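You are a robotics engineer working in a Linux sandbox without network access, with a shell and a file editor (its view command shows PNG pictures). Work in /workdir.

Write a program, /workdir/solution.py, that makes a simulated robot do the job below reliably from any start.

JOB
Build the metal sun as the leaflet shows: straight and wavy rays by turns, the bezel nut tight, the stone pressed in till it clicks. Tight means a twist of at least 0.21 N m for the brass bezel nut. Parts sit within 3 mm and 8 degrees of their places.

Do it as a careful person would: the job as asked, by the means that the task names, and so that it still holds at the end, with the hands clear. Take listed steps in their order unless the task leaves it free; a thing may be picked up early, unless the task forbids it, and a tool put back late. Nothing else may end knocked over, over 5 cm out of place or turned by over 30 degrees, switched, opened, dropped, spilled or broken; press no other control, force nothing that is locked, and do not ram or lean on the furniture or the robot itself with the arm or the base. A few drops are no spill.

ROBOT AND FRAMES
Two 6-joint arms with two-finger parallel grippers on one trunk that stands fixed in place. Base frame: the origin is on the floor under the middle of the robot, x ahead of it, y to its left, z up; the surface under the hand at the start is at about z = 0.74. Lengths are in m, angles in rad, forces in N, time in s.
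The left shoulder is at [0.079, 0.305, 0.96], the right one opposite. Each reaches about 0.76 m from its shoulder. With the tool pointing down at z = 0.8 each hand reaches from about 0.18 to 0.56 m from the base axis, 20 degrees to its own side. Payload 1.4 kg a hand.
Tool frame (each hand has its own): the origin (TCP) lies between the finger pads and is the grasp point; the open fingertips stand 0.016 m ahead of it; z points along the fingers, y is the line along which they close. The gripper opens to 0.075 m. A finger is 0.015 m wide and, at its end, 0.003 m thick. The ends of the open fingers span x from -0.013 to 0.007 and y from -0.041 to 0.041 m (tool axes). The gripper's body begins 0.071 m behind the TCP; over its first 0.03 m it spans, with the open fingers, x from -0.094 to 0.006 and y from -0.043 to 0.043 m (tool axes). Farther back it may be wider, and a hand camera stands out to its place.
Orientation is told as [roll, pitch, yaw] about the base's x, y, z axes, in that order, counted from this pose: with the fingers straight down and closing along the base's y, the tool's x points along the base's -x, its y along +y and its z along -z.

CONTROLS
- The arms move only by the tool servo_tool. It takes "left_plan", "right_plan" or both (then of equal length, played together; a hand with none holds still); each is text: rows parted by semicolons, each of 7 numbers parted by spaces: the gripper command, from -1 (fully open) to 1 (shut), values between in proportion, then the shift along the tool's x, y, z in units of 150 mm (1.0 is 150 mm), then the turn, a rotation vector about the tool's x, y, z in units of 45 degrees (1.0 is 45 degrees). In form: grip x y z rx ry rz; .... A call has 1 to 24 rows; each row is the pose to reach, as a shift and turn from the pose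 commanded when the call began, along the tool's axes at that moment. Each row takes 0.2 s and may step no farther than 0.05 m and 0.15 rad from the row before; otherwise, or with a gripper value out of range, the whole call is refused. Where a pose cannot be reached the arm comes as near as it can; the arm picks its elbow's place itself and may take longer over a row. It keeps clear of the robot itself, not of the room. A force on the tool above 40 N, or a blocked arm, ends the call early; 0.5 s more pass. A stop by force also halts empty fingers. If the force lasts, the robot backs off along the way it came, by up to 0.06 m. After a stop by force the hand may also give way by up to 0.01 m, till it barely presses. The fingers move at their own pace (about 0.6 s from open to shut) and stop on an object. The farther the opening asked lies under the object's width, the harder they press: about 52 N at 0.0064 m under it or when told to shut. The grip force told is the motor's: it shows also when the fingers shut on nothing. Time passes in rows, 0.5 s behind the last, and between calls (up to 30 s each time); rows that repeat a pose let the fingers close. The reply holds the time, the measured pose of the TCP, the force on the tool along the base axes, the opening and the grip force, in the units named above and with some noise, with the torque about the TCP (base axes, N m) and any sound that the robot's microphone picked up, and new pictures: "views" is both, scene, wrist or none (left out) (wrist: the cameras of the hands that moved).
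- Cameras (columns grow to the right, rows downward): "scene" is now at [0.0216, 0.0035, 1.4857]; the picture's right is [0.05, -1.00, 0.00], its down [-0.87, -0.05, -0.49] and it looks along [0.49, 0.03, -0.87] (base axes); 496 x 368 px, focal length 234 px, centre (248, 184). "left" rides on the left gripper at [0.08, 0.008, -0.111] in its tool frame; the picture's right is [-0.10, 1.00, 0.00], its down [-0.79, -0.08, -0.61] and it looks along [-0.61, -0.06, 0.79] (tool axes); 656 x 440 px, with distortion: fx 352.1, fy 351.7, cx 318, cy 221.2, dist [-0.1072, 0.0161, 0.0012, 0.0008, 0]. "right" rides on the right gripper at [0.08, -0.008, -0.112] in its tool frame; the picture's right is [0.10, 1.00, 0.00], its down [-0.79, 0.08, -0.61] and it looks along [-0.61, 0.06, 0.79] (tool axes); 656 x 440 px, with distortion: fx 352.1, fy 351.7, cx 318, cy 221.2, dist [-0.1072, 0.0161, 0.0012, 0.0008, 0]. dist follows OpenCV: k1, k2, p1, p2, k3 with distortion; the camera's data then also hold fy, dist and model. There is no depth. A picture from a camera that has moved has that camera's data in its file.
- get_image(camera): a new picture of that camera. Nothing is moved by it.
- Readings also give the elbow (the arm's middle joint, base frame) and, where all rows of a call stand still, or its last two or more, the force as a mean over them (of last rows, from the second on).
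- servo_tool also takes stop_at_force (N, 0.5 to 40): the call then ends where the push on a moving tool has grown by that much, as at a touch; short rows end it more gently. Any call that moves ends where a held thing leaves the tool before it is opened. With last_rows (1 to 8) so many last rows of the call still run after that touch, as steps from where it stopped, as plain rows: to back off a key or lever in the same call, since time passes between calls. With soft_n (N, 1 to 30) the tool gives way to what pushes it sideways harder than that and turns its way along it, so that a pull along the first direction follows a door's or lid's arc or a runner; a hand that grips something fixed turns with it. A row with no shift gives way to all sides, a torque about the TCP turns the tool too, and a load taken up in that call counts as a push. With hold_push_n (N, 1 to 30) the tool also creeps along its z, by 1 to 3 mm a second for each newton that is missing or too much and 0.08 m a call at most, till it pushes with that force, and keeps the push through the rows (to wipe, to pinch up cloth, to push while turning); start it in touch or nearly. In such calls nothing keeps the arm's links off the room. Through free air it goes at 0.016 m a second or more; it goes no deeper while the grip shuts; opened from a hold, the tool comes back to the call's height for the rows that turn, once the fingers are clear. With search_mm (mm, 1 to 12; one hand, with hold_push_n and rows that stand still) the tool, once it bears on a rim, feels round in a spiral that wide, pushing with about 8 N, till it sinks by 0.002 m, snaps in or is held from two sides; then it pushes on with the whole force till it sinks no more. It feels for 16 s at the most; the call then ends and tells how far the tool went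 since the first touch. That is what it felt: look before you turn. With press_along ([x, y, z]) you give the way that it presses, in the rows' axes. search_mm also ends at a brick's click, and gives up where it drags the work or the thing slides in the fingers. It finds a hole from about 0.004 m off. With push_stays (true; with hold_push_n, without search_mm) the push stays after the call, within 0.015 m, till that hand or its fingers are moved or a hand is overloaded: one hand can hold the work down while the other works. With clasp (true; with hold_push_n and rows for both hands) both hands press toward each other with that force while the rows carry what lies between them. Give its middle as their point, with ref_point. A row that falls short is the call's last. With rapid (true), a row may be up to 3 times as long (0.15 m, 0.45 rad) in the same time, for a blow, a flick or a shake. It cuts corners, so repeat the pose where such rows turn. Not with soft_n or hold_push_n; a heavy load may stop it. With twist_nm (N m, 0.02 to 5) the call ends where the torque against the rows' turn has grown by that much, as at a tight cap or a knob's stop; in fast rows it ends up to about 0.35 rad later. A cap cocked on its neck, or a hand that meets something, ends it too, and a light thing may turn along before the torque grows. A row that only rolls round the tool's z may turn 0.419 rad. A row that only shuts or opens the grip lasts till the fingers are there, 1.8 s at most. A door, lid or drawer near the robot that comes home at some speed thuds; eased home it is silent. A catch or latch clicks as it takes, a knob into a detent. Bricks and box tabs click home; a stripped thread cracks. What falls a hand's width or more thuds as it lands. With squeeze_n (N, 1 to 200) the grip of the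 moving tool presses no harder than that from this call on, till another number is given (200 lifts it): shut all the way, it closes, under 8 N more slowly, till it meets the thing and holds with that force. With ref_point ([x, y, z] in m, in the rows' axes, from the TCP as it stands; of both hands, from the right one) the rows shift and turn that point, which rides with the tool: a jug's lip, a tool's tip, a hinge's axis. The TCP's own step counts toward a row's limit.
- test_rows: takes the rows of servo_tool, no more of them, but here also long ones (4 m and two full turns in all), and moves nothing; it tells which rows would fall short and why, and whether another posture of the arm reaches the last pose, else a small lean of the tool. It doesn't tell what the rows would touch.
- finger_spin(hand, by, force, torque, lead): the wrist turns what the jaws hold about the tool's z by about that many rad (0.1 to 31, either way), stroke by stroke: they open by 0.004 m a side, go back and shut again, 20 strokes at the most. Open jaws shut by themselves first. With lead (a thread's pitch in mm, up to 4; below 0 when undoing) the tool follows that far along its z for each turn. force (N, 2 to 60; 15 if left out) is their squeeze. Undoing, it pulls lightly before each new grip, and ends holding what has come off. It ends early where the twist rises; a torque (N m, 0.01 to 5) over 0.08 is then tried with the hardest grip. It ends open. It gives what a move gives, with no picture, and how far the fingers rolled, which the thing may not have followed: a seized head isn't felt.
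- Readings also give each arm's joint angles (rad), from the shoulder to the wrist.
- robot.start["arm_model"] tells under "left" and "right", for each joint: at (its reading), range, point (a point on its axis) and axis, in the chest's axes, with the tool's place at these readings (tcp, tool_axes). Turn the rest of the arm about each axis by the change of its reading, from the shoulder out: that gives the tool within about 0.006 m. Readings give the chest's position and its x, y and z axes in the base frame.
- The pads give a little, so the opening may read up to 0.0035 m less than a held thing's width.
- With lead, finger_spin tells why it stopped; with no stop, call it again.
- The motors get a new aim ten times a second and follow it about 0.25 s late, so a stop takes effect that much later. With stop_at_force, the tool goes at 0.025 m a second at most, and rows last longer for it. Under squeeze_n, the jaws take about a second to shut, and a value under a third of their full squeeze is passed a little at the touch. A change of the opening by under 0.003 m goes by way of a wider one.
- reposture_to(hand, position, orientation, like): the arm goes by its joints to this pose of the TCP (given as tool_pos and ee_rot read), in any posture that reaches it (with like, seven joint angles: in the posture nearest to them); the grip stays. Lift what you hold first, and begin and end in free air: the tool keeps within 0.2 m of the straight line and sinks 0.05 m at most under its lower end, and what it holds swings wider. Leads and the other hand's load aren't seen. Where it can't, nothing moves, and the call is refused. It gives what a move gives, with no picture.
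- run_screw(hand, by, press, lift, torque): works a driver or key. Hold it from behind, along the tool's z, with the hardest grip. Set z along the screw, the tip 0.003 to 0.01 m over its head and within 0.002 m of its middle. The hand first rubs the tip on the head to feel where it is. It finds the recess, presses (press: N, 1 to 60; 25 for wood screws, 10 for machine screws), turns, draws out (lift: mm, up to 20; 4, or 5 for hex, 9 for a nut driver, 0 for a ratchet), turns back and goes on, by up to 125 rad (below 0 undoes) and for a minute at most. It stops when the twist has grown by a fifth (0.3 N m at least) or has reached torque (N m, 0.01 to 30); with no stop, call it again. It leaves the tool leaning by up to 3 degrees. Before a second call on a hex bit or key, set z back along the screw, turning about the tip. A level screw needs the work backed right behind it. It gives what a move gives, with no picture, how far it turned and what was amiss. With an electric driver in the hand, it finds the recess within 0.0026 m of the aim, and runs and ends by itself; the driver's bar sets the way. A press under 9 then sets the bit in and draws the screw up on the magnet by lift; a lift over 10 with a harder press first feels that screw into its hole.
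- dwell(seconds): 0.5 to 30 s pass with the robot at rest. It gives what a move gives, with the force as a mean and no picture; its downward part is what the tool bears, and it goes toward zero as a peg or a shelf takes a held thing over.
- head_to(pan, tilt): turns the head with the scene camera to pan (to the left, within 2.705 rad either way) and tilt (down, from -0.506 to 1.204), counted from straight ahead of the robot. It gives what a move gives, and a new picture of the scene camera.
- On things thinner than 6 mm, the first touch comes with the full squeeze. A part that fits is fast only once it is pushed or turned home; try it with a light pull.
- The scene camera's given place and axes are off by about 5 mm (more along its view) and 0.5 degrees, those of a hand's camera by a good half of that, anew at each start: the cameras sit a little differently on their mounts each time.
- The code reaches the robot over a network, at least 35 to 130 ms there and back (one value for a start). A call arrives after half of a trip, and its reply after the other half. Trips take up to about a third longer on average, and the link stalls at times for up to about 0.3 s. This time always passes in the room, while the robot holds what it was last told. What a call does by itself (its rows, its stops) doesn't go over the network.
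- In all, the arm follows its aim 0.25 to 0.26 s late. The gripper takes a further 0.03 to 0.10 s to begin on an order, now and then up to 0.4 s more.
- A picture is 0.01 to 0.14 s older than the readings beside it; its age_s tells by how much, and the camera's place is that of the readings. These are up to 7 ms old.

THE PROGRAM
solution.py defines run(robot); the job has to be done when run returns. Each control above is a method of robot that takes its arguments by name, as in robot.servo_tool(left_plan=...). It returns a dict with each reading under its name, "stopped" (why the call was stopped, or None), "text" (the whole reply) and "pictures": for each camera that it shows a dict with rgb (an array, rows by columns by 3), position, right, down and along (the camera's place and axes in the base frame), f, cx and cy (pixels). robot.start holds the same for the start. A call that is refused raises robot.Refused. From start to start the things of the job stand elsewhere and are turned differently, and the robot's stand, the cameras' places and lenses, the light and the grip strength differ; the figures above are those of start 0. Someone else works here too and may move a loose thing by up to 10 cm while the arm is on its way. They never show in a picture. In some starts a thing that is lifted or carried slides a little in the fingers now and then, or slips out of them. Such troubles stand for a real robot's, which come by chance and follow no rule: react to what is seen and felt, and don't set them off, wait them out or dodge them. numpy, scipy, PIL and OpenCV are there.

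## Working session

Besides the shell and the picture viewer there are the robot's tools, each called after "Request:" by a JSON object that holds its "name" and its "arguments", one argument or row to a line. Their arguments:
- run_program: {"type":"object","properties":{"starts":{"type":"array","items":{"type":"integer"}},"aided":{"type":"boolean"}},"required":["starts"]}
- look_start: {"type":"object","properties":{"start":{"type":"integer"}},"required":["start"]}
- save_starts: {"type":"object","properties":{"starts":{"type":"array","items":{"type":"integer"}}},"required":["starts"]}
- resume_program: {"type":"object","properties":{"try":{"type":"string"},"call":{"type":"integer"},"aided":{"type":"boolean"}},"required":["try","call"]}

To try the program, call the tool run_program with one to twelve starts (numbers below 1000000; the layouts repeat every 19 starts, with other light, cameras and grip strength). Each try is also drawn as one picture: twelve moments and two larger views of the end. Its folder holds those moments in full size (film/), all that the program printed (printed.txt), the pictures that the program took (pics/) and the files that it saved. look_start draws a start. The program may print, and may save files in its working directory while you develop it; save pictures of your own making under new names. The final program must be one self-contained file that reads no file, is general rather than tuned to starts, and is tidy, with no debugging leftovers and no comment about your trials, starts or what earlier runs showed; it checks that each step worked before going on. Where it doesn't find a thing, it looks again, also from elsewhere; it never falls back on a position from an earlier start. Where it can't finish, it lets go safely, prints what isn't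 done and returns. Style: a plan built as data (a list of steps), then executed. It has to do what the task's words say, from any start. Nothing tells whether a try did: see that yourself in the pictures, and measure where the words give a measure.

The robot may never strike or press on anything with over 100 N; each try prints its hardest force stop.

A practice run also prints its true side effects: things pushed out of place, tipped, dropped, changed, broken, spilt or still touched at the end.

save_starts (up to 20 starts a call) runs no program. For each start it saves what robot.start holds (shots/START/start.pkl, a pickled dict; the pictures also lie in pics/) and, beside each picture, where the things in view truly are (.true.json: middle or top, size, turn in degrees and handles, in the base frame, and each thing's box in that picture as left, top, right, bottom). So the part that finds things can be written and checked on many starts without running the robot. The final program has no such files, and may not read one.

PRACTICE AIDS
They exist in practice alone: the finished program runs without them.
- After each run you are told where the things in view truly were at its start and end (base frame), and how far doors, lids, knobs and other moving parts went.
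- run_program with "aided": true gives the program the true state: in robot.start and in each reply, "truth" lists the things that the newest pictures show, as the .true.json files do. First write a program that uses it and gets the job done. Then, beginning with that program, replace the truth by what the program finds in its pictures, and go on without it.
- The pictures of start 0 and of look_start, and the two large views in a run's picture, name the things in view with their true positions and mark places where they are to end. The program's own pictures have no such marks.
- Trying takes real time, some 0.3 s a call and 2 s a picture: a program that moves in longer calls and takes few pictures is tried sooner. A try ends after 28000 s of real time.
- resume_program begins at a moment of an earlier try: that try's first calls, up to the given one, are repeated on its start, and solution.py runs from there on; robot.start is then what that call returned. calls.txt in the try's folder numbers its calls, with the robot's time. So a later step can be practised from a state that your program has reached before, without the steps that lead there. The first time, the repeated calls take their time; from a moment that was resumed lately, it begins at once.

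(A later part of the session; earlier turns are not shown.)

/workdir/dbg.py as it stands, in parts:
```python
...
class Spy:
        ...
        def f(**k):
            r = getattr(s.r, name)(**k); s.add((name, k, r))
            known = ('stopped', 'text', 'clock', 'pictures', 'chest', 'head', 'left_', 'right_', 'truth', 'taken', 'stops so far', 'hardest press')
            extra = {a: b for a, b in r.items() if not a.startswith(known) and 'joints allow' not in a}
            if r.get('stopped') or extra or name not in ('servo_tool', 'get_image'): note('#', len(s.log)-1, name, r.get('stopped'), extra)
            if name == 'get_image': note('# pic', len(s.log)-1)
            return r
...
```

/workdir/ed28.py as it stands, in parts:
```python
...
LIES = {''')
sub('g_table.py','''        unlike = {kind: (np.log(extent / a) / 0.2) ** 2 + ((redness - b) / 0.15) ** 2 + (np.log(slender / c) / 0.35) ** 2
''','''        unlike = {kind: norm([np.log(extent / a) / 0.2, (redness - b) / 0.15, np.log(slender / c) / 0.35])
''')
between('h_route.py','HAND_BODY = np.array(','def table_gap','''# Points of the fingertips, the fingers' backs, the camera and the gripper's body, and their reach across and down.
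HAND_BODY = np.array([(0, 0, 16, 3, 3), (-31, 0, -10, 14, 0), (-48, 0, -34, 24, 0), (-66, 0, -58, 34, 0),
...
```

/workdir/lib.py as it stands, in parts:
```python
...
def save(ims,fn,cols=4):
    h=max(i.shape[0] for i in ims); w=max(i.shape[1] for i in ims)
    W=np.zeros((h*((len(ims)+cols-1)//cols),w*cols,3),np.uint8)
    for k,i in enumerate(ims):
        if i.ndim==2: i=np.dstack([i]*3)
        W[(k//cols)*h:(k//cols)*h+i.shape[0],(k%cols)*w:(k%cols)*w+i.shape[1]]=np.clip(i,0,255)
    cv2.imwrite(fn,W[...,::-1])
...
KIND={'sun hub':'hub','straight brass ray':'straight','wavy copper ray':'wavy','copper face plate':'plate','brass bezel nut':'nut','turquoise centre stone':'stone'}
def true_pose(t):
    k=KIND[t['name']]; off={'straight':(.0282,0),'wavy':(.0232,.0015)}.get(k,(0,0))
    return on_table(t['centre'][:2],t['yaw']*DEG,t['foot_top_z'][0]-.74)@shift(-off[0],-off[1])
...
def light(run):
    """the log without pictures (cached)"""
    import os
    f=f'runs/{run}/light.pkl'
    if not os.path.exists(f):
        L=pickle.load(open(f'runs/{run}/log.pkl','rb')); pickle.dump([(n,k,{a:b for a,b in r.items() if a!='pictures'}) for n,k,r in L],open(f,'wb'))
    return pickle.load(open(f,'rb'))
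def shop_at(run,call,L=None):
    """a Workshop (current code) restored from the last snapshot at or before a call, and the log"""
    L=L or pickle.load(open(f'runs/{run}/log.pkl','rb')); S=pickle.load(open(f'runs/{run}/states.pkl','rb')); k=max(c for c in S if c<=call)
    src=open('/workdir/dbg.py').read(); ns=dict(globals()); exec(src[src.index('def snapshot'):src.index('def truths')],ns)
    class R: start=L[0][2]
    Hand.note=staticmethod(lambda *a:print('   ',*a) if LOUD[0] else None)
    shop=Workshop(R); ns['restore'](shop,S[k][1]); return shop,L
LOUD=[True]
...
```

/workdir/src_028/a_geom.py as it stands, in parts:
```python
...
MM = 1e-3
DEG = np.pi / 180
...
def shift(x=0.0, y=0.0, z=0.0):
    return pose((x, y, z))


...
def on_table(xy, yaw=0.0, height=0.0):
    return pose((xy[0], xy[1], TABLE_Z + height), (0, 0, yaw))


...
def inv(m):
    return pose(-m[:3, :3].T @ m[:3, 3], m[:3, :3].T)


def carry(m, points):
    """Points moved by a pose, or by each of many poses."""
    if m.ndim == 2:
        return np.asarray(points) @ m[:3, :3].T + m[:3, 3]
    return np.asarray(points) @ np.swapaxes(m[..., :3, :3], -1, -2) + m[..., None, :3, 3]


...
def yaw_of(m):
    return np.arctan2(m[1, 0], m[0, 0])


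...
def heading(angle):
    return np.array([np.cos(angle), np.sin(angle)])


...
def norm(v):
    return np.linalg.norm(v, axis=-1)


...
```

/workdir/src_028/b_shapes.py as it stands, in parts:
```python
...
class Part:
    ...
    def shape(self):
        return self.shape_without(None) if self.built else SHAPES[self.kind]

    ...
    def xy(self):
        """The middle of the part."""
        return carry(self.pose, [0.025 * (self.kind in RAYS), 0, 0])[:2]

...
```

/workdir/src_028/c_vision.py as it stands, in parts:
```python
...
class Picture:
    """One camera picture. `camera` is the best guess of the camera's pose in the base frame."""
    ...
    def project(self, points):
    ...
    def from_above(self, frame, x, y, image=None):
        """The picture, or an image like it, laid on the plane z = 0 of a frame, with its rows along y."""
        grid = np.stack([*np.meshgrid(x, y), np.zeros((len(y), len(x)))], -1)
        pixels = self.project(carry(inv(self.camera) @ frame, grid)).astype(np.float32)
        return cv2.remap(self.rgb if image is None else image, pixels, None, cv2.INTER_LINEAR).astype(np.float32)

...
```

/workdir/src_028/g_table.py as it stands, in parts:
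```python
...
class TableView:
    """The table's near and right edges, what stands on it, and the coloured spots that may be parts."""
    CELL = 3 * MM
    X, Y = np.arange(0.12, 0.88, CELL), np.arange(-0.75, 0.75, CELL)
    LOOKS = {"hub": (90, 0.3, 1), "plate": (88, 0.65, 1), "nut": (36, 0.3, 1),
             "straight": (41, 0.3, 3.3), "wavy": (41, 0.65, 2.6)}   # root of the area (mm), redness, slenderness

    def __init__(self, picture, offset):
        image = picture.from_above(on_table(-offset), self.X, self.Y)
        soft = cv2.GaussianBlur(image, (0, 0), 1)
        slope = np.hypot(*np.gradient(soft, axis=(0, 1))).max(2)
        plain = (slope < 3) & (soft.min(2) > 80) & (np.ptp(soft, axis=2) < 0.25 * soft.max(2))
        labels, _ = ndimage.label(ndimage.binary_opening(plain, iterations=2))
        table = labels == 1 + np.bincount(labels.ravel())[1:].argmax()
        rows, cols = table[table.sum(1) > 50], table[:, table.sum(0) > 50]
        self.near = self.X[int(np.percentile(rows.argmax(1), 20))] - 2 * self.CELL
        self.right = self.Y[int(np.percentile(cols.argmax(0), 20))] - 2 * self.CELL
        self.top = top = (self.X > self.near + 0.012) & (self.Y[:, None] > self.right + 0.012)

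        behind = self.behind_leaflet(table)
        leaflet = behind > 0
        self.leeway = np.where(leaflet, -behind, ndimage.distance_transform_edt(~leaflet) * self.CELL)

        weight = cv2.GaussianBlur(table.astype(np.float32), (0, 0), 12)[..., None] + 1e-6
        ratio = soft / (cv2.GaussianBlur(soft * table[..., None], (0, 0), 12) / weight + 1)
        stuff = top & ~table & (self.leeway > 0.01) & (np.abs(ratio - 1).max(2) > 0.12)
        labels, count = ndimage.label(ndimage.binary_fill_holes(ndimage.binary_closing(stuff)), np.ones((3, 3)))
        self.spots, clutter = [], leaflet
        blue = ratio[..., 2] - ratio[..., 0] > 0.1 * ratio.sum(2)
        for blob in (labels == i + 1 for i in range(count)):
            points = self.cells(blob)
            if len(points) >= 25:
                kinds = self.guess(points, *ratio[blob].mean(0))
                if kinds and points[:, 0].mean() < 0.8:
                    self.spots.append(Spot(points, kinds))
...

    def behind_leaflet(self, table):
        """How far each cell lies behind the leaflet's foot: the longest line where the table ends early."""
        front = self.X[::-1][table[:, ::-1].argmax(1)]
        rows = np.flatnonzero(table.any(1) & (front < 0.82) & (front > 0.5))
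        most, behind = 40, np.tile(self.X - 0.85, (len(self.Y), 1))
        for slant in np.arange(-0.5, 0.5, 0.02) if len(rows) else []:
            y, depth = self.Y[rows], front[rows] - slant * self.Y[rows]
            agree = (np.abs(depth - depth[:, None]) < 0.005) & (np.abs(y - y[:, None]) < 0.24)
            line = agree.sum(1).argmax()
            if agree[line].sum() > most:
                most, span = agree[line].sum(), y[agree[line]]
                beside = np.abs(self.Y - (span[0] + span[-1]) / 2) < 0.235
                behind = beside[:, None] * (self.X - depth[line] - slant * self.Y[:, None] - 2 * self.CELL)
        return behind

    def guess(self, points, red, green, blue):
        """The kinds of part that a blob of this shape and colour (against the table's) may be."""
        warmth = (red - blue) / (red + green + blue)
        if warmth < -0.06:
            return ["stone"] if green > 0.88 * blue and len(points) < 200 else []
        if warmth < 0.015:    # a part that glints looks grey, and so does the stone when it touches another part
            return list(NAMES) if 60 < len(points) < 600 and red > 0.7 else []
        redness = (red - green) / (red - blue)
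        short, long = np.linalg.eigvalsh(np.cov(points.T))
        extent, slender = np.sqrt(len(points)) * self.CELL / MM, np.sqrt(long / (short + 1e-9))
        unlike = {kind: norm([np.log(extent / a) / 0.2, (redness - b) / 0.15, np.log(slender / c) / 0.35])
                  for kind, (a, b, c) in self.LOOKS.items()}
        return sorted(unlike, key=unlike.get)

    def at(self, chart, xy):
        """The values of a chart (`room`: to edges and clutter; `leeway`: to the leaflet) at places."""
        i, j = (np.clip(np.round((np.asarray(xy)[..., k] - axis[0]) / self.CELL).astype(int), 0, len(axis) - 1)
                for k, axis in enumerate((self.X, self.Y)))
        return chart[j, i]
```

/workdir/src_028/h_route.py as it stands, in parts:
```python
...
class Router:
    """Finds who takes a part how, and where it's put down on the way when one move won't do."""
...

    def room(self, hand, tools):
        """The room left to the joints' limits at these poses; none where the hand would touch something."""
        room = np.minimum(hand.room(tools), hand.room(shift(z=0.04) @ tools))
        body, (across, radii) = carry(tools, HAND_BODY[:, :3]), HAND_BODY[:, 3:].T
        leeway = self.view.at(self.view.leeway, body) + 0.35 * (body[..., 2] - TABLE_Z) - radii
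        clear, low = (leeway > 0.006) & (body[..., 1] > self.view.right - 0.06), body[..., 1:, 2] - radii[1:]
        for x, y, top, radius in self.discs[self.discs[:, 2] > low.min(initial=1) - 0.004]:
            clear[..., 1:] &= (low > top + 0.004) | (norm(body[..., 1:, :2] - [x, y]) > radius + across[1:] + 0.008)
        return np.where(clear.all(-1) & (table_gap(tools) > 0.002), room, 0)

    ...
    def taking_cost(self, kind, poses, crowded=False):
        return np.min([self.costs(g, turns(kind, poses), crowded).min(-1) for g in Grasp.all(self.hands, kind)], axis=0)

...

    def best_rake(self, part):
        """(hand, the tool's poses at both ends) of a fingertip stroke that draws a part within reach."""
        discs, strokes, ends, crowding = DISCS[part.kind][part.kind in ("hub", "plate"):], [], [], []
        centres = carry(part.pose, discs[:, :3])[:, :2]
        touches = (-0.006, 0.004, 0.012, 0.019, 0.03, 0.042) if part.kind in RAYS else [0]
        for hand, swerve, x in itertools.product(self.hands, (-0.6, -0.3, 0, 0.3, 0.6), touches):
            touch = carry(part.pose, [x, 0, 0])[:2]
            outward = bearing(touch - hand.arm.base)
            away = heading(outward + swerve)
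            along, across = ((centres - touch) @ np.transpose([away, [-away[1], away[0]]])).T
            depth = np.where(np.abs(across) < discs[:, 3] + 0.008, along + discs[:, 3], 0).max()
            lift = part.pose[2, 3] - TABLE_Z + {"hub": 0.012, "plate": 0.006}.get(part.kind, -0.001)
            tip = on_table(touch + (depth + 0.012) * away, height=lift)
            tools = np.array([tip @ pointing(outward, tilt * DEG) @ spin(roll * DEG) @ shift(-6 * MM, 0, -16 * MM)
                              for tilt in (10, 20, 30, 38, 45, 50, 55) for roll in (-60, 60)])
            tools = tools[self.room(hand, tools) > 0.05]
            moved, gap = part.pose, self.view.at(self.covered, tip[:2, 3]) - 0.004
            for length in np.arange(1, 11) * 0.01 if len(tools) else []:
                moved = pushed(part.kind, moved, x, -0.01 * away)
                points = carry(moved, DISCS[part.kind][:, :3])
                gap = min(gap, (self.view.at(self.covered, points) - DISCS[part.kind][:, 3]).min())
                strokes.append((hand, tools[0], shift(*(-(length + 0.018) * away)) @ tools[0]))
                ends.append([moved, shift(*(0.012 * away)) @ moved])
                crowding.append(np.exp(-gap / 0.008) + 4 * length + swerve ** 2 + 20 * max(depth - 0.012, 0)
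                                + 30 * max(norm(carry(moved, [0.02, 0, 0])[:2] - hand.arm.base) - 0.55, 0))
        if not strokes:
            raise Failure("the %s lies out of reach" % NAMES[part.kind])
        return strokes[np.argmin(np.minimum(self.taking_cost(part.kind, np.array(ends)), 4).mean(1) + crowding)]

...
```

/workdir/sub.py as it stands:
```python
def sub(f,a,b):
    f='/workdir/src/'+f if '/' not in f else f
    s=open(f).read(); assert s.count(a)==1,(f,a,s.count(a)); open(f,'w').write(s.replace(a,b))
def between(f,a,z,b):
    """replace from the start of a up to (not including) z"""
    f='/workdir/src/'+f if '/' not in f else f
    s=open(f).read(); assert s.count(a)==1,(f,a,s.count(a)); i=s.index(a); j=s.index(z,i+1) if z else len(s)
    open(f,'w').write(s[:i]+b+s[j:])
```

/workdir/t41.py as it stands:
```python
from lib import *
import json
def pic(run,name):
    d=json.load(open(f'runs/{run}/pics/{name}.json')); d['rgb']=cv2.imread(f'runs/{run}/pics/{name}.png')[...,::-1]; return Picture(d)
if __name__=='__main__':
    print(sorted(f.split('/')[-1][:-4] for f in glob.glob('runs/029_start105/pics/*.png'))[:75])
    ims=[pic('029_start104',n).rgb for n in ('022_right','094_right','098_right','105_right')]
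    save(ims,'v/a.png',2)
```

View /workdir/v/a.png

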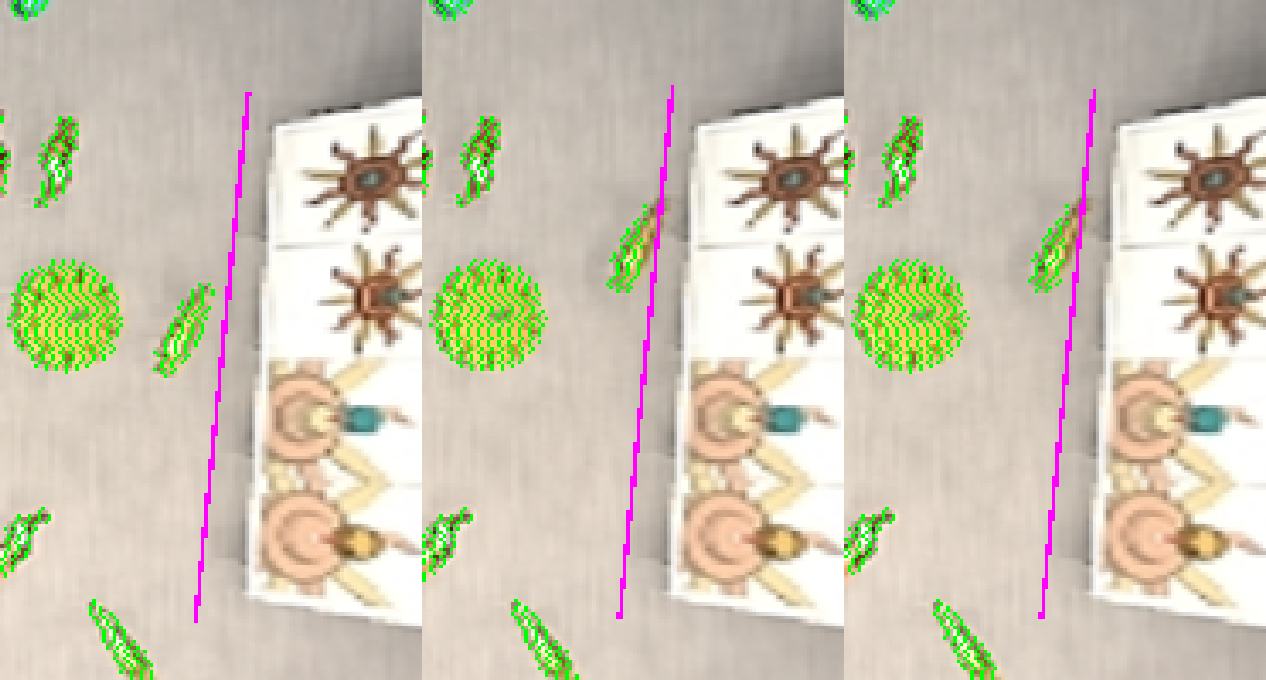

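```bash
cd /workdir && ls -d runs/02[3-8]* | wc -l; cat > t43.py <<'EOF'
from lib import *
import os
out=[]
for d in sorted(glob.glob('runs/026_start*')+glob.glob('runs/027_start*')+glob.glob('runs/030_start*')+glob.glob('runs/023_start*')):
    if not os.path.exists(d+'/log.pkl'): continue
    L=pickle.load(open(d+'/log.pkl','rb')); S=pickle.load(open(d+'/states.pkl','rb'))
    leaf=[t for l in L for t in l[2].get('truth',[]) if t['name']=='leaflet']
    heads=[i for i,l in enumerate(L) if l[0]=='head_to']
    out.append(dict(run=d[5:],leaf=leaf,offset=S[sorted(S)[min(3,len(S)-1)]][1]['offset'],pics=[L[i][2]['pictures']['scene'] for i in (heads[0],heads[len(heads)//2])],truth=[L[i][2].get('truth') for i in (heads[0],heads[len(heads)//2])]))
    print(d[5:],len(leaf),[(t['centre'],t['size'],t['yaw']) for t in leaf[:1]],flush=True)
pickle.dump(out,open('v/heads.pkl','wb'))
EOF
timeout 550 ./py t43.py
```

```text
39
023_start19 466 [([0.771, -0.097, 0.873], [0.42, 0.193, 0.265], -95.0)]
023_start20 207 [([0.88, 0.038, 0.873], [0.42, 0.193, 0.265], -76.0)]
023_start21 199 [([0.793, 0.098, 0.873], [0.42, 0.193, 0.265], -86.0)]
023_start23 305 [([0.797, -0.138, 0.873], [0.42, 0.193, 0.265], -90.0)]
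023_start25 707 [([0.8, -0.022, 0.873], [0.42, 0.193, 0.265], -97.0)]
023_start26 196 [([0.867, 0.092, 0.873], [0.42, 0.193, 0.265], -97.0)]
023_start27 512 [([0.806, 0.018, 0.873], [0.42, 0.193, 0.265], -79.0)]
023_start29 214 [([0.798, 0.091, 0.873], [0.42, 0.193, 0.265], -80.0)]
023_start30 434 [([0.742, 0.021, 0.873], [0.42, 0.193, 0.265], -86.0)]
023_start31 497 [([0.828, 0.061, 0.873], [0.42, 0.193, 0.265], -87.0)]
023_start33 803 [([0.872, 0.194, 0.873], [0.42, 0.193, 0.265], -98.0)]
023_start35 557 [([0.726, 0.153, 0.873], [0.42, 0.193, 0.265], -93.0)]
026_start20 356 [([0.88, 0.038, 0.873], [0.42, 0.193, 0.265], -76.0)]
026_start22 606 [([0.815, 0.087, 0.873], [0.42, 0.193, 0.265], -84.0)]
026_start24 96 [([0.838, 0.175, 0.873], [0.42, 0.193, 0.265], -80.0)]
026_start27 724 [([0.806, 0.018, 0.873], [0.42, 0.193, 0.265], -79.0)]
026_start28 201 [([0.831, -0.039, 0.873], [0.42, 0.193, 0.265], -86.0)]
026_start29 198 [([0.798, 0.091, 0.873], [0.42, 0.193, 0.265], -80.0)]
026_start30 598 [([0.742, 0.021, 0.873], [0.42, 0.193, 0.265], -86.0)]
026_start32 255 [([0.85, 0.058, 0.873], [0.42, 0.193, 0.265], -102.0)]
026_start33 728 [([0.872, 0.194, 0.873], [0.42, 0.193, 0.265], -98.0)]
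026_start34 244 [([0.776, -0.098, 0.873], [0.42, 0.193, 0.265], -103.0)]
026_start36 850 [([0.815, 0.16, 0.873], [0.42, 0.193, 0.265], -90.0)]
026_start37 194 [([0.787, -0.021, 0.873], [0.42, 0.193, 0.265], -89.0)]
027_start38 726 [([0.771, -0.097, 0.873], [0.42, 0.193, 0.265], -95.0)]
027_start39 217 [([0.88, 0.038, 0.873], [0.42, 0.193, 0.265], -76.0)]
027_start40 203 [([0.793, 0.098, 0.873], [0.42, 0.193, 0.265], -86.0)]
027_start41 741 [([0.815, 0.087, 0.873], [0.42, 0.193, 0.265], -84.0)]
027_start42 416 [([0.797, -0.138, 0.873], [0.42, 0.193, 0.265], -90.0)]
027_start43 101 [([0.838, 0.175, 0.873], [0.42, 0.193, 0.265], -80.0)]
027_start44 784 [([0.8, -0.022, 0.873], [0.42, 0.193, 0.265], -97.0)]
027_start45 217 [([0.867, 0.091, 0.873], [0.42, 0.193, 0.265], -97.0)]
027_start46 796 [([0.806, 0.018, 0.873], [0.42, 0.193, 0.265], -79.0)]
027_start52 724 [([0.871, 0.194, 0.873], [0.42, 0.193, 0.265], -98.0)]
027_start55 738 [([0.815, 0.16, 0.873], [0.42, 0.193, 0.265], -90.0)]
027_start56 196 [([0.787, -0.021, 0.873], [0.42, 0.193, 0.265], -89.0)]
030_start104 190 [([0.831, -0.039, 0.873], [0.42, 0.193, 0.265], -86.0)]
030_start105 198 [([0.798, 0.091, 0.873], [0.42, 0.193, 0.265], -80.0)]
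030_start111 627 [([0.726, 0.153, 0.873], [0.42, 0.193, 0.265], -93.0)]
```

```bash
cd /workdir && cat > t44.py <<'EOF'
from lib import *
H=pickle.load(open('v/heads.pkl','rb')); errs=[]
for h in H:
    t=h['leaf'][0]; M=on_table(t['centre'][:2],t['yaw']*DEG); foot=carry(M,[[s,-.0965,0] for s in (-.19,0,.19)])
    row=[]
    for d in h['pics']:
        p=Picture(d); v=TableView(p,h['offset']); 
        row.append((-v.at(v.leeway,foot)*1e3).round().astype(int))
    X=np.arange(-.03,.031,.004); im=p.from_above(on_table(-h['offset'])@M,np.arange(-.19,.19,.003),X-.0965)
    errs+=row
    print(h['run'][-8:],*row,np.median(im.mean(2),1).round().astype(int))
errs=np.array(errs); print(errs.mean(0),errs.std(0),errs.min(0),errs.max(0))
EOF
./py t44.py
```

```text
_start19 [23 23 20] [23 23 20] [0 0 0 0 0 0 0 0 0 0 0 0 0 0 0 0]
_start20 [33 30 27] [28 29 29] [0 0 0 0 0 0 0 0 0 0 0 0 0 0 0 0]
_start21 [-9  7 26] [-3 -3  2] [0 0 0 0 0 0 0 0 0 0 0 0 0 0 0 0]
_start23 [10 22 33] [17 24 32] [0 0 0 0 0 0 0 0 0 0 0 0 0 0 0 0]
_start25 [48 38 26] [51 41 29] [0 0 0 0 0 0 0 0 0 0 0 0 0 0 0 0]
_start26 [23 17 12] [23 18 13] [0 0 0 0 0 0 0 0 0 0 0 0 0 0 0 0]
_start27 [-9 -6 -3] [-9 -6 -3] [0 0 0 0 0 0 0 0 0 0 0 0 0 0 0 0]
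_start29 [  7  -6 -17] [-15 -16 -18] [0 0 0 0 0 0 0 0 0 0 0 0 0 0 0 0]
_start30 [-6 -3  1] [-4  1  9] [0 0 0 0 0 0 0 0 0 0 0 0 0 0 0 0]
_start31 [34 17 -3] [12  6 -3] [0 0 0 0 0 0 0 0 0 0 0 0 0 0 0 0]
_start33 [16  8  0] [12  7  3] [0 0 0 0 0 0 0 0 0 0 0 0 0 0 0 0]
_start35 [ 1 11 22] [ 6  9 11] [0 0 0 0 0 0 0 0 0 0 0 0 0 0 0 0]
_start20 [32 26 18] [23 24 24] [0 0 0 0 0 0 0 0 0 0 0 0 0 0 0 0]
_start22 [12 14 14] [13 15 14] [0 0 0 0 0 0 0 0 0 0 0 0 0 0 0 0]
_start24 [5 5 4] [6 6 5] [0 0 0 0 0 0 0 0 0 0 0 0 0 0 0 0]
_start27 [-3 -3 -3] [-6 -3  0] [0 0 0 0 0 0 0 0 0 0 0 0 0 0 0 0]
_start28 [-3 -3 -4] [-6 -3 -3] [0 0 0 0 0 0 0 0 0 0 0 0 0 0 0 0]
_start29 [-12 -13 -15] [-15 -16 -17] [0 0 0 0 0 0 0 0 0 0 0 0 0 0 0 0]
_start30 [-6 -6 -3] [-6 -6 -3] [0 0 0 0 0 0 0 0 0 0 0 0 0 0 0 0]
_start32 [34 17  1] [36 19  2] [0 0 0 0 0 0 0 0 0 0 0 0 0 0 0 0]
_start33 [18 10  2] [15 11  7] [0 0 0 0 0 0 0 0 0 0 0 0 0 0 0 0]
_start34 [ 4 -3 -3] [ 4 -3 -3] [0 0 0 0 0 0 0 0 0 0 0 0 0 0 0 0]
_start36 [ 3  7 11] [ 3  7 11] [0 0 0 0 0 0 0 0 0 0 0 0 0 0 0 0]
_start37 [-6 -6 -6] [-6 -6 -6] [0 0 0 0 0 0 0 0 0 0 0 0 0 0 0 0]
_start38 [23 20 13] [21 17 11] [0 0 0 0 0 0 0 0 0 0 0 0 0 0 0 0]
_start39 [-16   4  23] [ 4  1 -3] [0 0 0 0 0 0 0 0 0 0 0 0 0 0 0 0]
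_start40 [28 24 24] [23 23 27] [0 0 0 0 0 0 0 0 0 0 0 0 0 0 0 0]
_start41 [14  8 -3] [16  7 -6] [0 0 0 0 0 0 0 0 0 0 0 0 0 0 0 0]
_start42 [16 27 39] [ 2  6 10] [0 0 0 0 0 0 0 0 0 0 0 0 0 0 0 0]
_start43 [31 31 30] [32 32 31] [0 0 0 0 0 0 0 0 0 0 0 0 0 0 0 0]
_start44 [13 18 21] [12 17 20] [0 0 0 0 0 0 0 0 0 0 0 0 0 0 0 0]
_start45 [20 15 10] [20 15 10] [0 0 0 0 0 0 0 0 0 0 0 0 0 0 0 0]
_start46 [16 15 14] [16 14 13] [0 0 0 0 0 0 0 0 0 0 0 0 0 0 0 0]
_start52 [10 10 12] [10  9 12] [0 0 0 0 0 0 0 0 0 0 0 0 0 0 0 0]
_start55 [37 21  6] [36 20  5] [0 0 0 0 0 0 0 0 0 0 0 0 0 0 0 0]
_start56 [-15   5  24] [-6  9 23] [0 0 0 0 0 0 0 0 0 0 0 0 0 0 0 0]
start104 [30 26 19] [32 29 22] [0 0 0 0 0 0 0 0 0 0 0 0 0 0 0 0]
start105 [19 11  2] [11  7  2] [0 0 0 0 0 0 0 0 0 0 0 0 0 0 0 0]
start111 [51 38 25] [40 34 29] [0 0 0 0 0 0 0 0 0 0 0 0 0 0 0 0]
[12.782 11.462 10.   ] [16.426 13.069 13.237] [-16 -16 -18] [51 41 39]
```

```bash
cd /workdir && cat > t45.py <<'EOF'
from lib import *
H=pickle.load(open('v/heads.pkl','rb')); ims=[]
for n,h in enumerate(H):
    t=h['leaf'][0]; M=on_table(t['centre'][:2],t['yaw']*DEG); p=Picture(h['pics'][0])
    X=np.arange(-.036,.037,.004); im=p.from_above(shift(*-h['offset'])@M,np.arange(-.19,.19,.003),X-.0965)
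    if n%2==0: print(h['run'][-8:],np.median(im.mean(2),1).round().astype(int))
    if n in (2,4,7,8,16,25,35,38):
        c=p.project(carry(inv(p.camera),[*t['centre'][:2],.83])).astype(int); x0=max(c[0]-75,0)
        ims.append(cv2.resize(p.rgb[max(c[1]-55,0):c[1]+60,x0:x0+150],None,fx=2.2,fy=2.2,interpolation=cv2.INTER_CUBIC))
save(ims,'v/a.png',4)
EOF
./py t45.py
```

```text
_start19 [147 147 145 141 135 128 150 208 211 195 188 183 190 187 187 184 178 176 176]
_start21 [191 190 187 184 181 179 177 175 172 167 159 159 195 235 234 232 232 225 226]
_start25 [183 178 175 174 169 163 155 190 248 234 227 230 235 237 238 238 226 225 210]
_start27 [173 172 170 168 166 162 159 157 154 150 147 155 189 214 215 210 204 194 194]
_start30 [146 142 142 137 134 131 128 127 124 116 121 159 187 173 174 175 175 173 174]
_start33 [193 191 187 184 184 181 175 170 172 202 241 238 237 242 249 248 246 246 244]
_start20 [188 190 188 187 184 181 178 177 176 173 161 159 206 242 231 223 217 213 212]
_start24 [176 174 172 169 167 164 160 155 155 164 190 217 219 213 209 212 212 211 205]
_start28 [163 163 160 158 156 155 154 152 149 146 141 130 159 210 212 195 195 178 183]
_start30 [145 145 141 139 136 133 130 129 125 118 117 140 183 179 171 176 170 164 166]
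_start33 [193 190 185 184 184 178 174 170 176 217 242 235 238 245 244 247 243 247 235]
_start36 [178 175 169 167 166 166 163 155 153 225 231 218 232 236 234 229 223 234 223]
_start38 [165 165 163 162 158 151 147 182 229 218 204 199 203 199 203 206 197 190 187]
_start40 [171 170 167 161 158 155 154 152 148 141 142 171 214 211 203 201 192 195 189]
_start42 [163 160 156 153 151 149 145 142 139 171 211 207 202 210 196 187 188 193 193]
_start44 [171 168 166 164 160 156 151 172 224 232 216 226 220 227 218 219 224 207 195]
_start46 [167 164 162 160 159 155 150 149 146 143 137 133 158 211 210 192 196 188 186]
_start55 [196 192 191 182 178 176 171 161 154 159 231 249 238 246 229 234 233 233 226]
start104 [195 192 190 186 181 182 181 178 173 161 172 219 247 238 243 233 218 221 230]
start111 [187 185 181 177 173 169 163 164 198 245 239 243 244 248 246 242 228 222 226]
```

View /workdir/v/a.png

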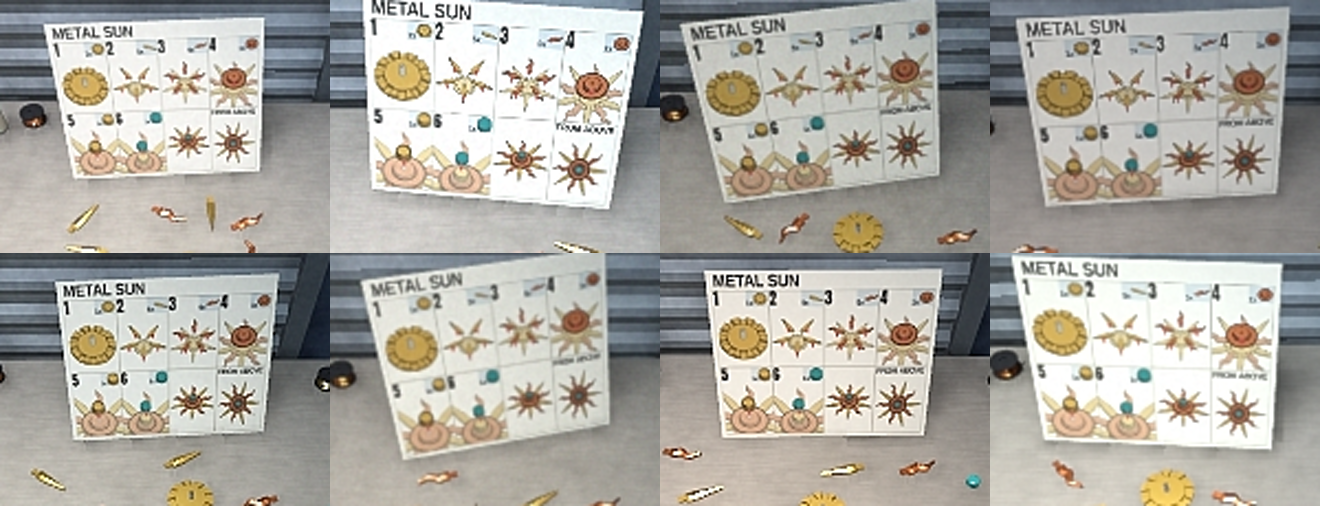

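```bash
cd /workdir && cat > t46.py <<'EOF'
from t41 import *
names=sorted((f.split('/')[-1][:-4] for f in glob.glob('runs/029_start105/pics/*scene.png')),key=lambda n:int(n.split('_')[0])); print(names[:12])
H={h['run']:h for h in pickle.load(open('v/heads.pkl','rb'))}; off=H['030_start105']['offset']; ims=[]
for name in names[1:5]:
    p=pic('029_start105',name); view=TableView(p,off)
    print(name,[(s.xy.round(3),round(s.size,3),s.kinds[:2]) for s in view.spots if s.xy[0]>.57])
    im=p.from_above(on_table(-off),view.X,view.Y); im[(view.leeway<=0)&(view.leeway>-.004)]=(255,0,255)
    for s in view.spots:
        for x,y in s.points[::3]: im[int(round((y-view.Y[0])/.003)),int(round((x-view.X[0])/.003))]=(0,255,0)
    ims.append(cv2.resize(im[130:430,120:225],None,fx=3,fy=3,interpolation=cv2.INTER_NEAREST))
save(ims,'v/a.png',4)
EOF
./py t46.py
```

```text
['000_scene', '006_scene', '221_scene', '248_scene', '276_scene', '304_scene', '337_scene', '364_scene', '381_scene', '413_scene', '429_scene', '459_scene']
006_scene [(array([ 0.628, -0.27 ]), np.float64(0.051), ['straight', 'wavy']), (array([ 0.603, -0.151]), np.float64(0.044), ['wavy', 'straight']), (array([0.613, 0.032]), np.float64(0.055), ['hub', 'plate']), (array([0.611, 0.158]), np.float64(0.036), ['wavy', 'straight']), (array([0.599, 0.476]), np.float64(0.051), ['plate', 'hub'])]
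221_scene [(array([ 0.627, -0.269]), np.float64(0.05), ['straight', 'wavy']), (array([ 0.603, -0.151]), np.float64(0.043), ['wavy', 'straight']), (array([0.778, 0.111]), np.float64(0.274), ['hub', 'plate']), (array([0.81 , 0.151]), np.float64(0.011), ['stone']), (array([0.613, 0.032]), np.float64(0.055), ['hub', 'plate']), (array([0.628, 0.151]), np.float64(0.045), ['wavy', 'straight']), (array([0.623, 0.245]), np.float64(0.051), ['straight', 'wavy']), (array([0.599, 0.476]), np.float64(0.053), ['plate', 'hub'])]
248_scene [(array([ 0.628, -0.27 ]), np.float64(0.05), ['straight', 'wavy']), (array([0.613, 0.032]), np.float64(0.055), ['hub', 'plate']), (array([0.608, 0.159]), np.float64(0.037), ['wavy', 'straight']), (array([0.6  , 0.476]), np.float64(0.052), ['plate', 'hub'])]
276_scene [(array([ 0.628, -0.27 ]), np.float64(0.05), ['straight', 'wavy']), (array([0.613, 0.032]), np.float64(0.055), ['hub', 'plate']), (array([0.628, 0.151]), np.float64(0.045), ['wavy', 'straight']), (array([0.614, 0.232]), np.float64(0.036), ['straight', 'nut']), (array([0.599, 0.476]), np.float64(0.052), ['plate', 'hub'])]
```

View /workdir/v/a.png

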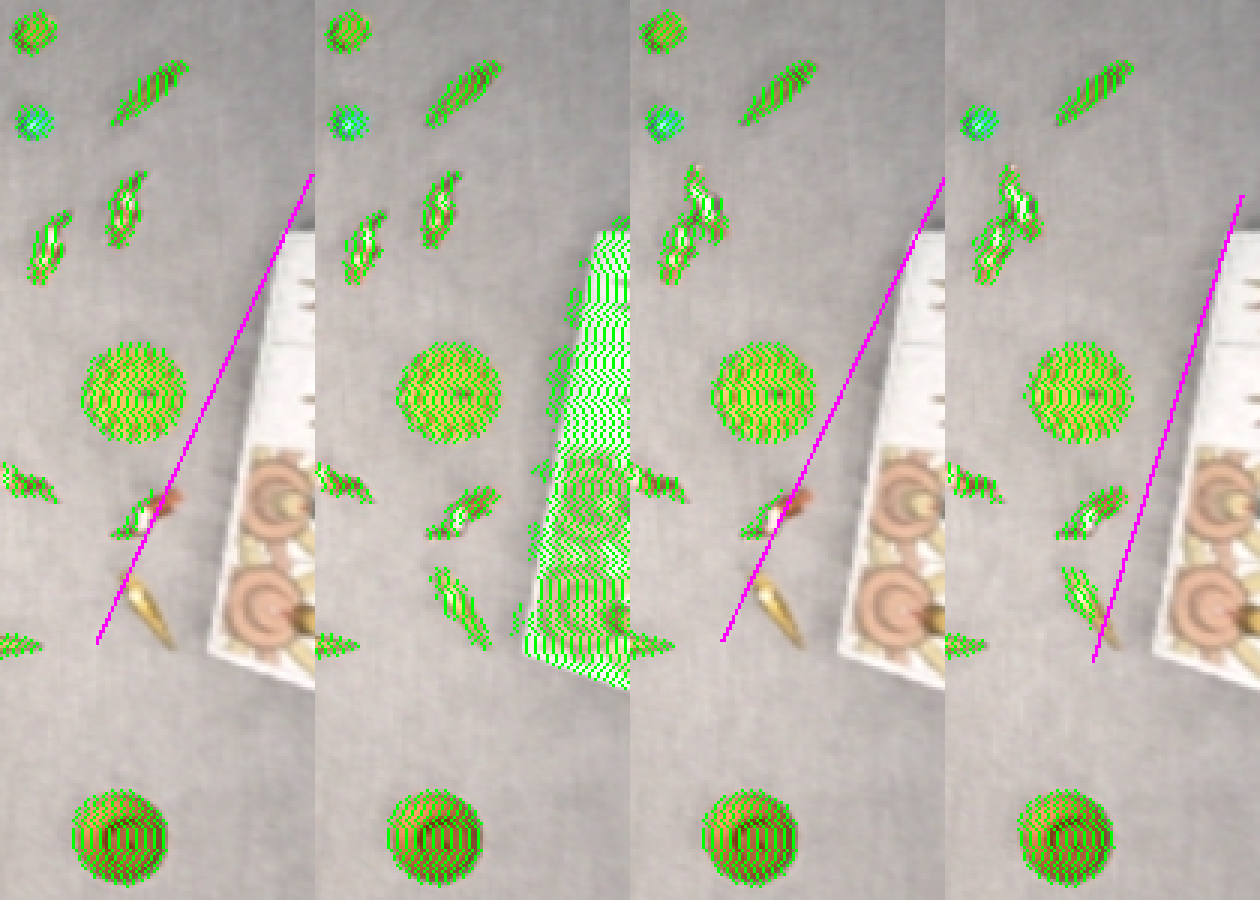

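```bash
cd /workdir && cat > ed29.py <<'EOF'
from sub import *
between('g_table.py','    def behind_leaflet(self, table):','    def guess(self','''    def behind_leaflet(self, image):
        """How far each cell lies behind a line just short of the leaflet's foot, where grey gives way to white."""
        white, lines = image.min(2), []
        rise = np.clip(np.roll(white, -2, 1) - np.roll(white, 2, 1), -50, 50) * (np.abs(self.X - 0.7) < 0.14)
        for slant in np.arange(-0.4, 0.4, 0.01):
            shear = np.array([[1, -slant, -slant * self.Y[0] / self.CELL], [0, 1, 0]])
            along = cv2.blur(cv2.warpAffine(rise, shear, rise.shape[::-1]), (3, int(self.LEAFLET / self.CELL)))
            _, contrast, _, (i, j) = cv2.minMaxLoc(along)
            lines.append((contrast, self.X[i], self.Y[j], slant))
        _, foot, middle, slant = max(lines)
        beside = np.abs(self.Y - middle) < self.LEAFLET / 2 + 0.025
        return beside[:, None] * (self.X + 0.01 - foot - slant * self.Y[:, None])

''')
sub('g_table.py','behind = self.behind_leaflet(table)','behind = self.behind_leaflet(image)')
sub('g_table.py','''    CELL = 3 * MM
''','''    CELL, LEAFLET = 3 * MM, 0.42    # the side of a chart's cell, and the leaflet's width
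''')
sub('g_table.py','''        stuff = top & ~table & (self.leeway > 0.01) & (np.abs(ratio - 1).max(2) > 0.12)
''','''        shadow = (self.leeway < 0.02) & (np.ptp(ratio, axis=2) < 0.12)
        stuff = top & ~table & ~leaflet & ~shadow & (np.abs(ratio - 1).max(2) > 0.12)
''')
EOF
./py ed29.py && cat > t47.py <<'EOF'
from t41 import *
import os
old={}; exec(''.join(open(f).read() for f in sorted(glob.glob('src_028/[a-g]_*.py'))),globals().__class__(__name__='__main__')) if 0 else None
ns=dict(globals()); exec(open('src_028/g_table.py').read(),ns); Old=ns['TableView']
H=pickle.load(open('v/heads.pkl','rb')); errs=[]; t0=time.time()
for h in H:
    t=h['leaf'][0]; M=on_table(t['centre'][:2],t['yaw']*DEG); foot=carry(M,[[s,-.0965,0] for s in (-.19,0,.19)]); row=[]; sp=[]
    for d in h['pics']:
        p=Picture(d); v=TableView(p,h['offset']); o=Old(p,h['offset'])
        row.append((-v.at(v.leeway,foot)*1e3).round().astype(int))
        sp.append((len(o.spots),len(v.spots),[(s.xy.round(2),round(s.size,3)) for s in v.spots if min(norm(s.xy-q.xy) for q in o.spots)>.01]))
    errs+=row; print(h['run'][-8:],*row,*sp)
errs=np.array(errs); print(errs.mean(0),errs.std(0),errs.min(0),errs.max(0),time.time()-t0)
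EOF
./py t47.py
```

```text
_start19 [20 20 17] [20 20 17] (14, 14, []) (8, 8, [])
_start20 [2 4 7] [2 4 7] (14, 14, []) (7, 7, [])
_start21 [-4 -3  1] [-4 -3  1] (14, 14, []) (7, 7, [])
_start23 [4 4 4] [4 4 4] (14, 14, []) (7, 7, [])
_start25 [21 20 17] [21 20 17] (14, 14, []) (6, 6, [])
_start26 [23 19 16] [23 19 16] (14, 14, []) (8, 8, [])
_start27 [-3 -3 -3] [-3 -3 -3] (14, 14, []) (5, 5, [])
_start29 [-12 -12 -15] [-12 -12 -15] (14, 14, []) (8, 8, [])
_start30 [5 2 2] [5 2 2] (14, 14, []) (8, 8, [])
_start31 [10  7  5] [10  7  5] (14, 14, []) (7, 7, [])
_start33 [17 11  5] [13  9  5] (14, 14, []) (10, 10, [])
_start35 [10 12 15] [10 12 15] (14, 14, []) (7, 7, [])
_start20 [-3 -3 -3] [-3 -3 -3] (14, 14, []) (8, 8, [])
_start22 [10 12 11] [10 12 11] (14, 14, []) (6, 6, [])
_start24 [9 9 8] [9 9 8] (14, 14, []) (8, 8, [])
_start27 [0 1 2] [0 1 2] (14, 14, []) (9, 9, [])
_start28 [-6 -3 -6] [-6 -3 -6] (14, 14, []) (7, 7, [])
_start29 [ -9 -12 -15] [ -9 -12 -15] (14, 14, []) (7, 7, [])
_start30 [3 2 4] [3 2 4] (14, 14, []) (6, 6, [])
_start32 [3 3 3] [3 3 3] (14, 14, []) (7, 7, [])
_start33 [16 12  8] [16 12  8] (14, 14, []) (11, 11, [])
_start34 [3 0 1] [3 0 1] (14, 14, []) (7, 7, [])
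_start36 [14 12 10] [14 12 10] (15, 14, []) (10, 9, [])
_start37 [ 0 -3 -6] [ 0 -3 -6] (14, 14, []) (6, 6, [])
_start38 [21 19 15] [21 19 15] (13, 13, []) (10, 10, [])
_start39 [4 5 5] [4 5 5] (14, 14, []) (8, 8, [])
_start40 [3 1 3] [3 1 3] (14, 14, []) (7, 7, [])
_start41 [12 10  6] [12 10  6] (14, 14, []) (8, 8, [])
_start42 [ 9 11 13] [ 9 11 13] (14, 14, []) (8, 8, [])
_start43 [12 12 11] [12 12 11] (14, 14, []) (5, 5, [])
_start44 [18 17 14] [18 17 14] (14, 14, []) (6, 6, [])
_start45 [17 16 14] [17 16 14] (14, 14, []) (7, 7, [])
_start46 [-3 -3 -4] [-3 -3 -4] (14, 14, []) (8, 8, [])
_start52 [10  7  8] [10  7  8] (14, 14, []) (7, 7, [])
_start55 [7 7 7] [7 7 7] (14, 14, []) (6, 6, [])
_start56 [-3 -3 -6] [-3 -3 -6] (14, 14, []) (8, 8, [])
start104 [2 4 3] [2 4 3] (14, 14, []) (8, 8, [])
start105 [ -9 -12 -15] [ -9 -12 -15] (14, 14, []) (8, 8, [])
start111 [14 14 15] [14 14 15] (14, 14, []) (7, 7, [])
[6.282 5.513 4.538] [8.996 8.675 8.617] [-12 -12 -15] [23 20 17] 22.14948582649231
```

```bash
cd /workdir && cat > ed29b.py <<'EOF'
from sub import *
sub('g_table.py','(self.X + 0.01 - foot','(self.X + 0.012 - foot')
sub('h_route.py','''    def room(self, hand, tools):
        """The room left to the joints' limits at these poses; none where the hand would touch something."""
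''','''    def room(self, hand, tools, margin=0.006):
        """The room left to the joints' limits at these poses; none where the hand would touch something."""
''')
sub('h_route.py','(leeway > 0.006) &','(leeway > margin) &')
sub('h_route.py','''    def best_rake(self, part):
        """(hand, the tool's poses at both ends) of a fingertip stroke that draws a part within reach."""
''','''    def best_rake(self, part, margin=0.006):
        """(hand, the tool's poses at both ends) of a fingertip stroke that draws a part within reach.

        Where there is none, the margin kept to the leaflet is given up bit by bit.
        """
''')
sub('h_route.py','tools = tools[self.room(hand, tools) > 0.05]','tools = tools[self.room(hand, tools, margin) > 0.05]')
sub('h_route.py','''        if not strokes:
            raise''','''        if not strokes and margin > -0.02:
            return self.best_rake(part, margin - 0.007)
        if not strokes:
            raise''')
EOF
./py ed29b.py && cat > t48.py <<'EOF'
from lib import *
import sys
LOUD[0]=False
H={}
for h in pickle.load(open('v/heads.pkl','rb')): H[int(h['run'].split('start')[1])%19]=h
rng=np.random.default_rng(1); N=Counter(); bad=[]
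for lay,h in sorted(H.items()):
    L=light(h['run']); S=pickle.load(open(f"runs/{h['run']}/states.pkl",'rb')); shop,_=shop_at(h['run'],sorted(S)[2],L)
    view=TableView(Picture(h['pics'][0]),h['offset']); parts=[Part(KIND[t['name']],true_pose(t)) for t in h['truth'][0] if t['name'] in KIND]
    t=h['leaf'][0]; Mi=inv(on_table(t['centre'][:2],t['yaw']*DEG))
    for p in parts:
        p0=p.pose; R=Router(shop.hands,view,[q for q in parts if q is not p]); n=0
        for _ in range(60):
            if n==8: break
            p.pose=shift(*(rng.uniform(.04,.1)*heading(rng.uniform(0,7))))@p0; d=p.discs; l=carry(Mi,d[:,:3])
            gap=np.where(np.abs(l[:,0])<.22+d[:,3],-.0965-l[:,1]-d[:,3],1).min()
            if gap<.004 or (view.at(R.covered,d[:,:2])-d[:,3]).min()<.004 or (d[:,0]-d[:,3]).min()<view.near+.005 or (d[:,1]-d[:,3]).min()<view.right+.005: continue
            n+=1; N['all']+=1
            if np.isfinite(R.taking_cost(p.kind,p.pose,crowded=True)): continue
            N['far']+=1
            try: R.best_rake(p,-.021 if 0 else .006)
            except Failure: N['none']+=1; bad.append((lay,p.kind,p.xy.round(3),round(yaw_of(p.pose)/DEG),'gap',round(gap,3),'dist',round(min(norm(p.xy-a.arm.base) for a in shop.hands),3)))
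        p.pose=p0
print(N)
for b in bad: print(*b)
EOF
timeout 560 ./py t48.py
```

```text
Counter({'all': 2120, 'far': 246, 'none': 5})
13 straight [ 0.778 -0.29 ] -73 gap 1.0 dist 0.718
13 straight [ 0.767 -0.222] -73 gap 1.0 dist 0.712
13 straight [ 0.792 -0.229] -73 gap 1.0 dist 0.736
13 stone [ 0.763 -0.425] -71 gap 1.0 dist 0.714
16 wavy [0.235 0.021] 80 gap 0.374 dist 0.33
```

```bash
cd /workdir && cat > t49.py <<'EOF'
from t41 import *
ns=dict(globals()); exec(open('src_028/g_table.py').read(),ns); Old=ns['TableView']
for d in sorted(glob.glob('runs/029_start*')):
    names=sorted((f.split('/')[-1][:-4] for f in glob.glob(d+'/pics/*scene.png')),key=lambda n:int(n.split('_')[0]))[1:]
    feet=[]; diff=[]
    for name in names:
        p=pic(d[5:],name); v=TableView(p,np.zeros(2)); o=Old(p,np.zeros(2))
        ys=np.flatnonzero((v.leeway<=0)[:,-1]); j=[ys[10],ys[-10]]
        feet.append([v.Y[ys].mean(),*[v.X[(v.leeway[k]<=0).argmax()] for k in j]])
        for a,b,tag in (v,o,'+'),(o,v,'-'):
            diff+=[(name[:-6],tag,*s.xy.round(2).tolist(),round(float(s.size),3)) for s in a.spots if min(norm(s.xy-q.xy) for q in b.spots)>.006]
    print(d[-3:],len(names),'foot spread mm',(np.ptp(feet,axis=0)*1e3).round(),len(diff),diff[:6],flush=True)
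EOF
timeout 500 ./py t49.py; sh build.sh x3.py
```

```text
100 25 foot spread mm [0. 0. 0.] 0 []
101 24 foot spread mm [0. 0. 0.] 0 []
102 28 foot spread mm [0. 0. 0.] 0 []
103 24 foot spread mm [0. 0. 0.] 4 [('231', '-', 0.73, -0.13, 0.036), ('257', '-', 0.69, 0.09, 0.054), ('370', '-', 0.73, -0.12, 0.031), ('548', '-', 0.73, -0.12, 0.028)]
104 20 foot spread mm [0. 0. 0.] 38 [('083', '+', 0.69, -0.14, 0.048), ('083', '-', 0.68, -0.13, 0.048), ('084', '+', 0.69, -0.14, 0.048), ('084', '-', 0.68, -0.13, 0.044), ('085', '+', 0.69, -0.14, 0.048), ('085', '-', 0.68, -0.13, 0.049)]
105 29 foot spread mm [0. 0. 0.] 5 [('006', '+', 0.62, 0.15, 0.044), ('006', '+', 0.61, 0.25, 0.053), ('006', '-', 0.61, 0.16, 0.037), ('364', '+', 0.61, 0.25, 0.051), ('364', '-', 0.6, 0.23, 0.033)]
106 27 foot spread mm [6. 0. 0.] 1 [('136', '-', 0.8, -0.23, 0.08)]
107 23 foot spread mm [0. 0. 0.] 0 []
108 31 foot spread mm [3. 3. 0.] 0 []
109 24 foot spread mm [3. 0. 0.] 0 []
110 24 foot spread mm [3. 3. 0.] 0 []
111 23 foot spread mm [0. 0. 0.] 4 [('606', '-', 0.75, -0.09, 0.057), ('622', '-', 0.73, -0.08, 0.082), ('802', '-', 0.75, -0.09, 0.054), ('859', '-', 0.75, -0.09, 0.05)]
```

Request:
{"name": "resume_program", "arguments": {
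  "try": "029_start104",
  "call": 64,
  "aided": true
}}

```text
start 104: the program ran to its end; ended at 1818 s after 850 calls; force stops 0; side effects: none; picture: runs/033_start104/film.png
truly, at the start (base frame, m): sun hub middle [0.564, -0.085, 0.754], turned 171.0 degrees; straight brass ray middle [0.418, 0.264, 0.745], turned 50.0 degrees; wavy copper ray middle [0.555, -0.222, 0.745], turned 103.0 degrees; straight brass ray middle [0.471, -0.033, 0.745], turned 93.0 degrees; wavy copper ray middle [0.341, 0.062, 0.745], turned 73.0 degrees; straight brass ray middle [0.612, 0.207, 0.745], turned -124.0 degrees; wavy copper ray middle [0.442, -0.149, 0.745], turned -2.0 degrees; straight brass ray middle [0.669, -0.074, 0.745], turned -63.0 degrees; wavy copper ray middle [0.519, 0.118, 0.745], turned -52.0 degrees; straight brass ray middle [0.4, -0.023, 0.745], turned 106.0 degrees; wavy copper ray middle [0.498, -0.23, 0.745], turned -90.0 degrees; copper face plate middle [0.604, 0.415, 0.747], turned 134.0 degrees; brass bezel nut middle [0.374, -0.209, 0.748], turned -133.0 degrees; polish tin middle [0.47, 0.675, 0.748], turned -98.0 degrees
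truly, at the end (base frame, m): sun hub middle [0.439, -0.389, 0.754], turned 147.0 degrees; straight brass ray middle [0.515, -0.384, 0.745], turned 4.0 degrees; wavy copper ray middle [0.369, -0.395, 0.745], turned -174.0 degrees; straight brass ray middle [0.382, -0.438, 0.745], turned -138.0 degrees; wavy copper ray middle [0.499, -0.425, 0.745], turned -31.0 degrees; straight brass ray middle [0.467, -0.458, 0.745], turned -66.0 degrees; wavy copper ray middle [0.423, -0.457, 0.745], turned -102.0 degrees; straight brass ray middle [0.375, -0.349, 0.745], turned 149.0 degrees; wavy copper ray middle [0.493, -0.343, 0.745], turned 40.0 degrees; straight brass ray middle [0.458, -0.315, 0.745], turned 76.0 degrees; wavy copper ray middle [0.411, -0.324, 0.745], turned 113.0 degrees; copper face plate middle [0.438, -0.389, 0.755], turned 175.0 degrees; brass bezel nut middle [0.439, -0.389, 0.769], turned 118.0 degrees; turquoise centre stone middle [0.439, -0.389, 0.781], turned 162.0 degrees; polish tin middle [0.47, 0.675, 0.748], turned -98.0 degrees
The sun is built: the nut is tightened with 0.36 N m, and the stone has clicked.
```

```bash
cd /workdir && cp final_028.py solution.py; d=$(ls -d runs/033*); grep -n "^rake\|TROUBLE" $d/dbg.txt | cut -c1-160
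```

```text
51:rake r straight [ 707. -104.  752.] [ 609. -168.  752.] 45.0
```

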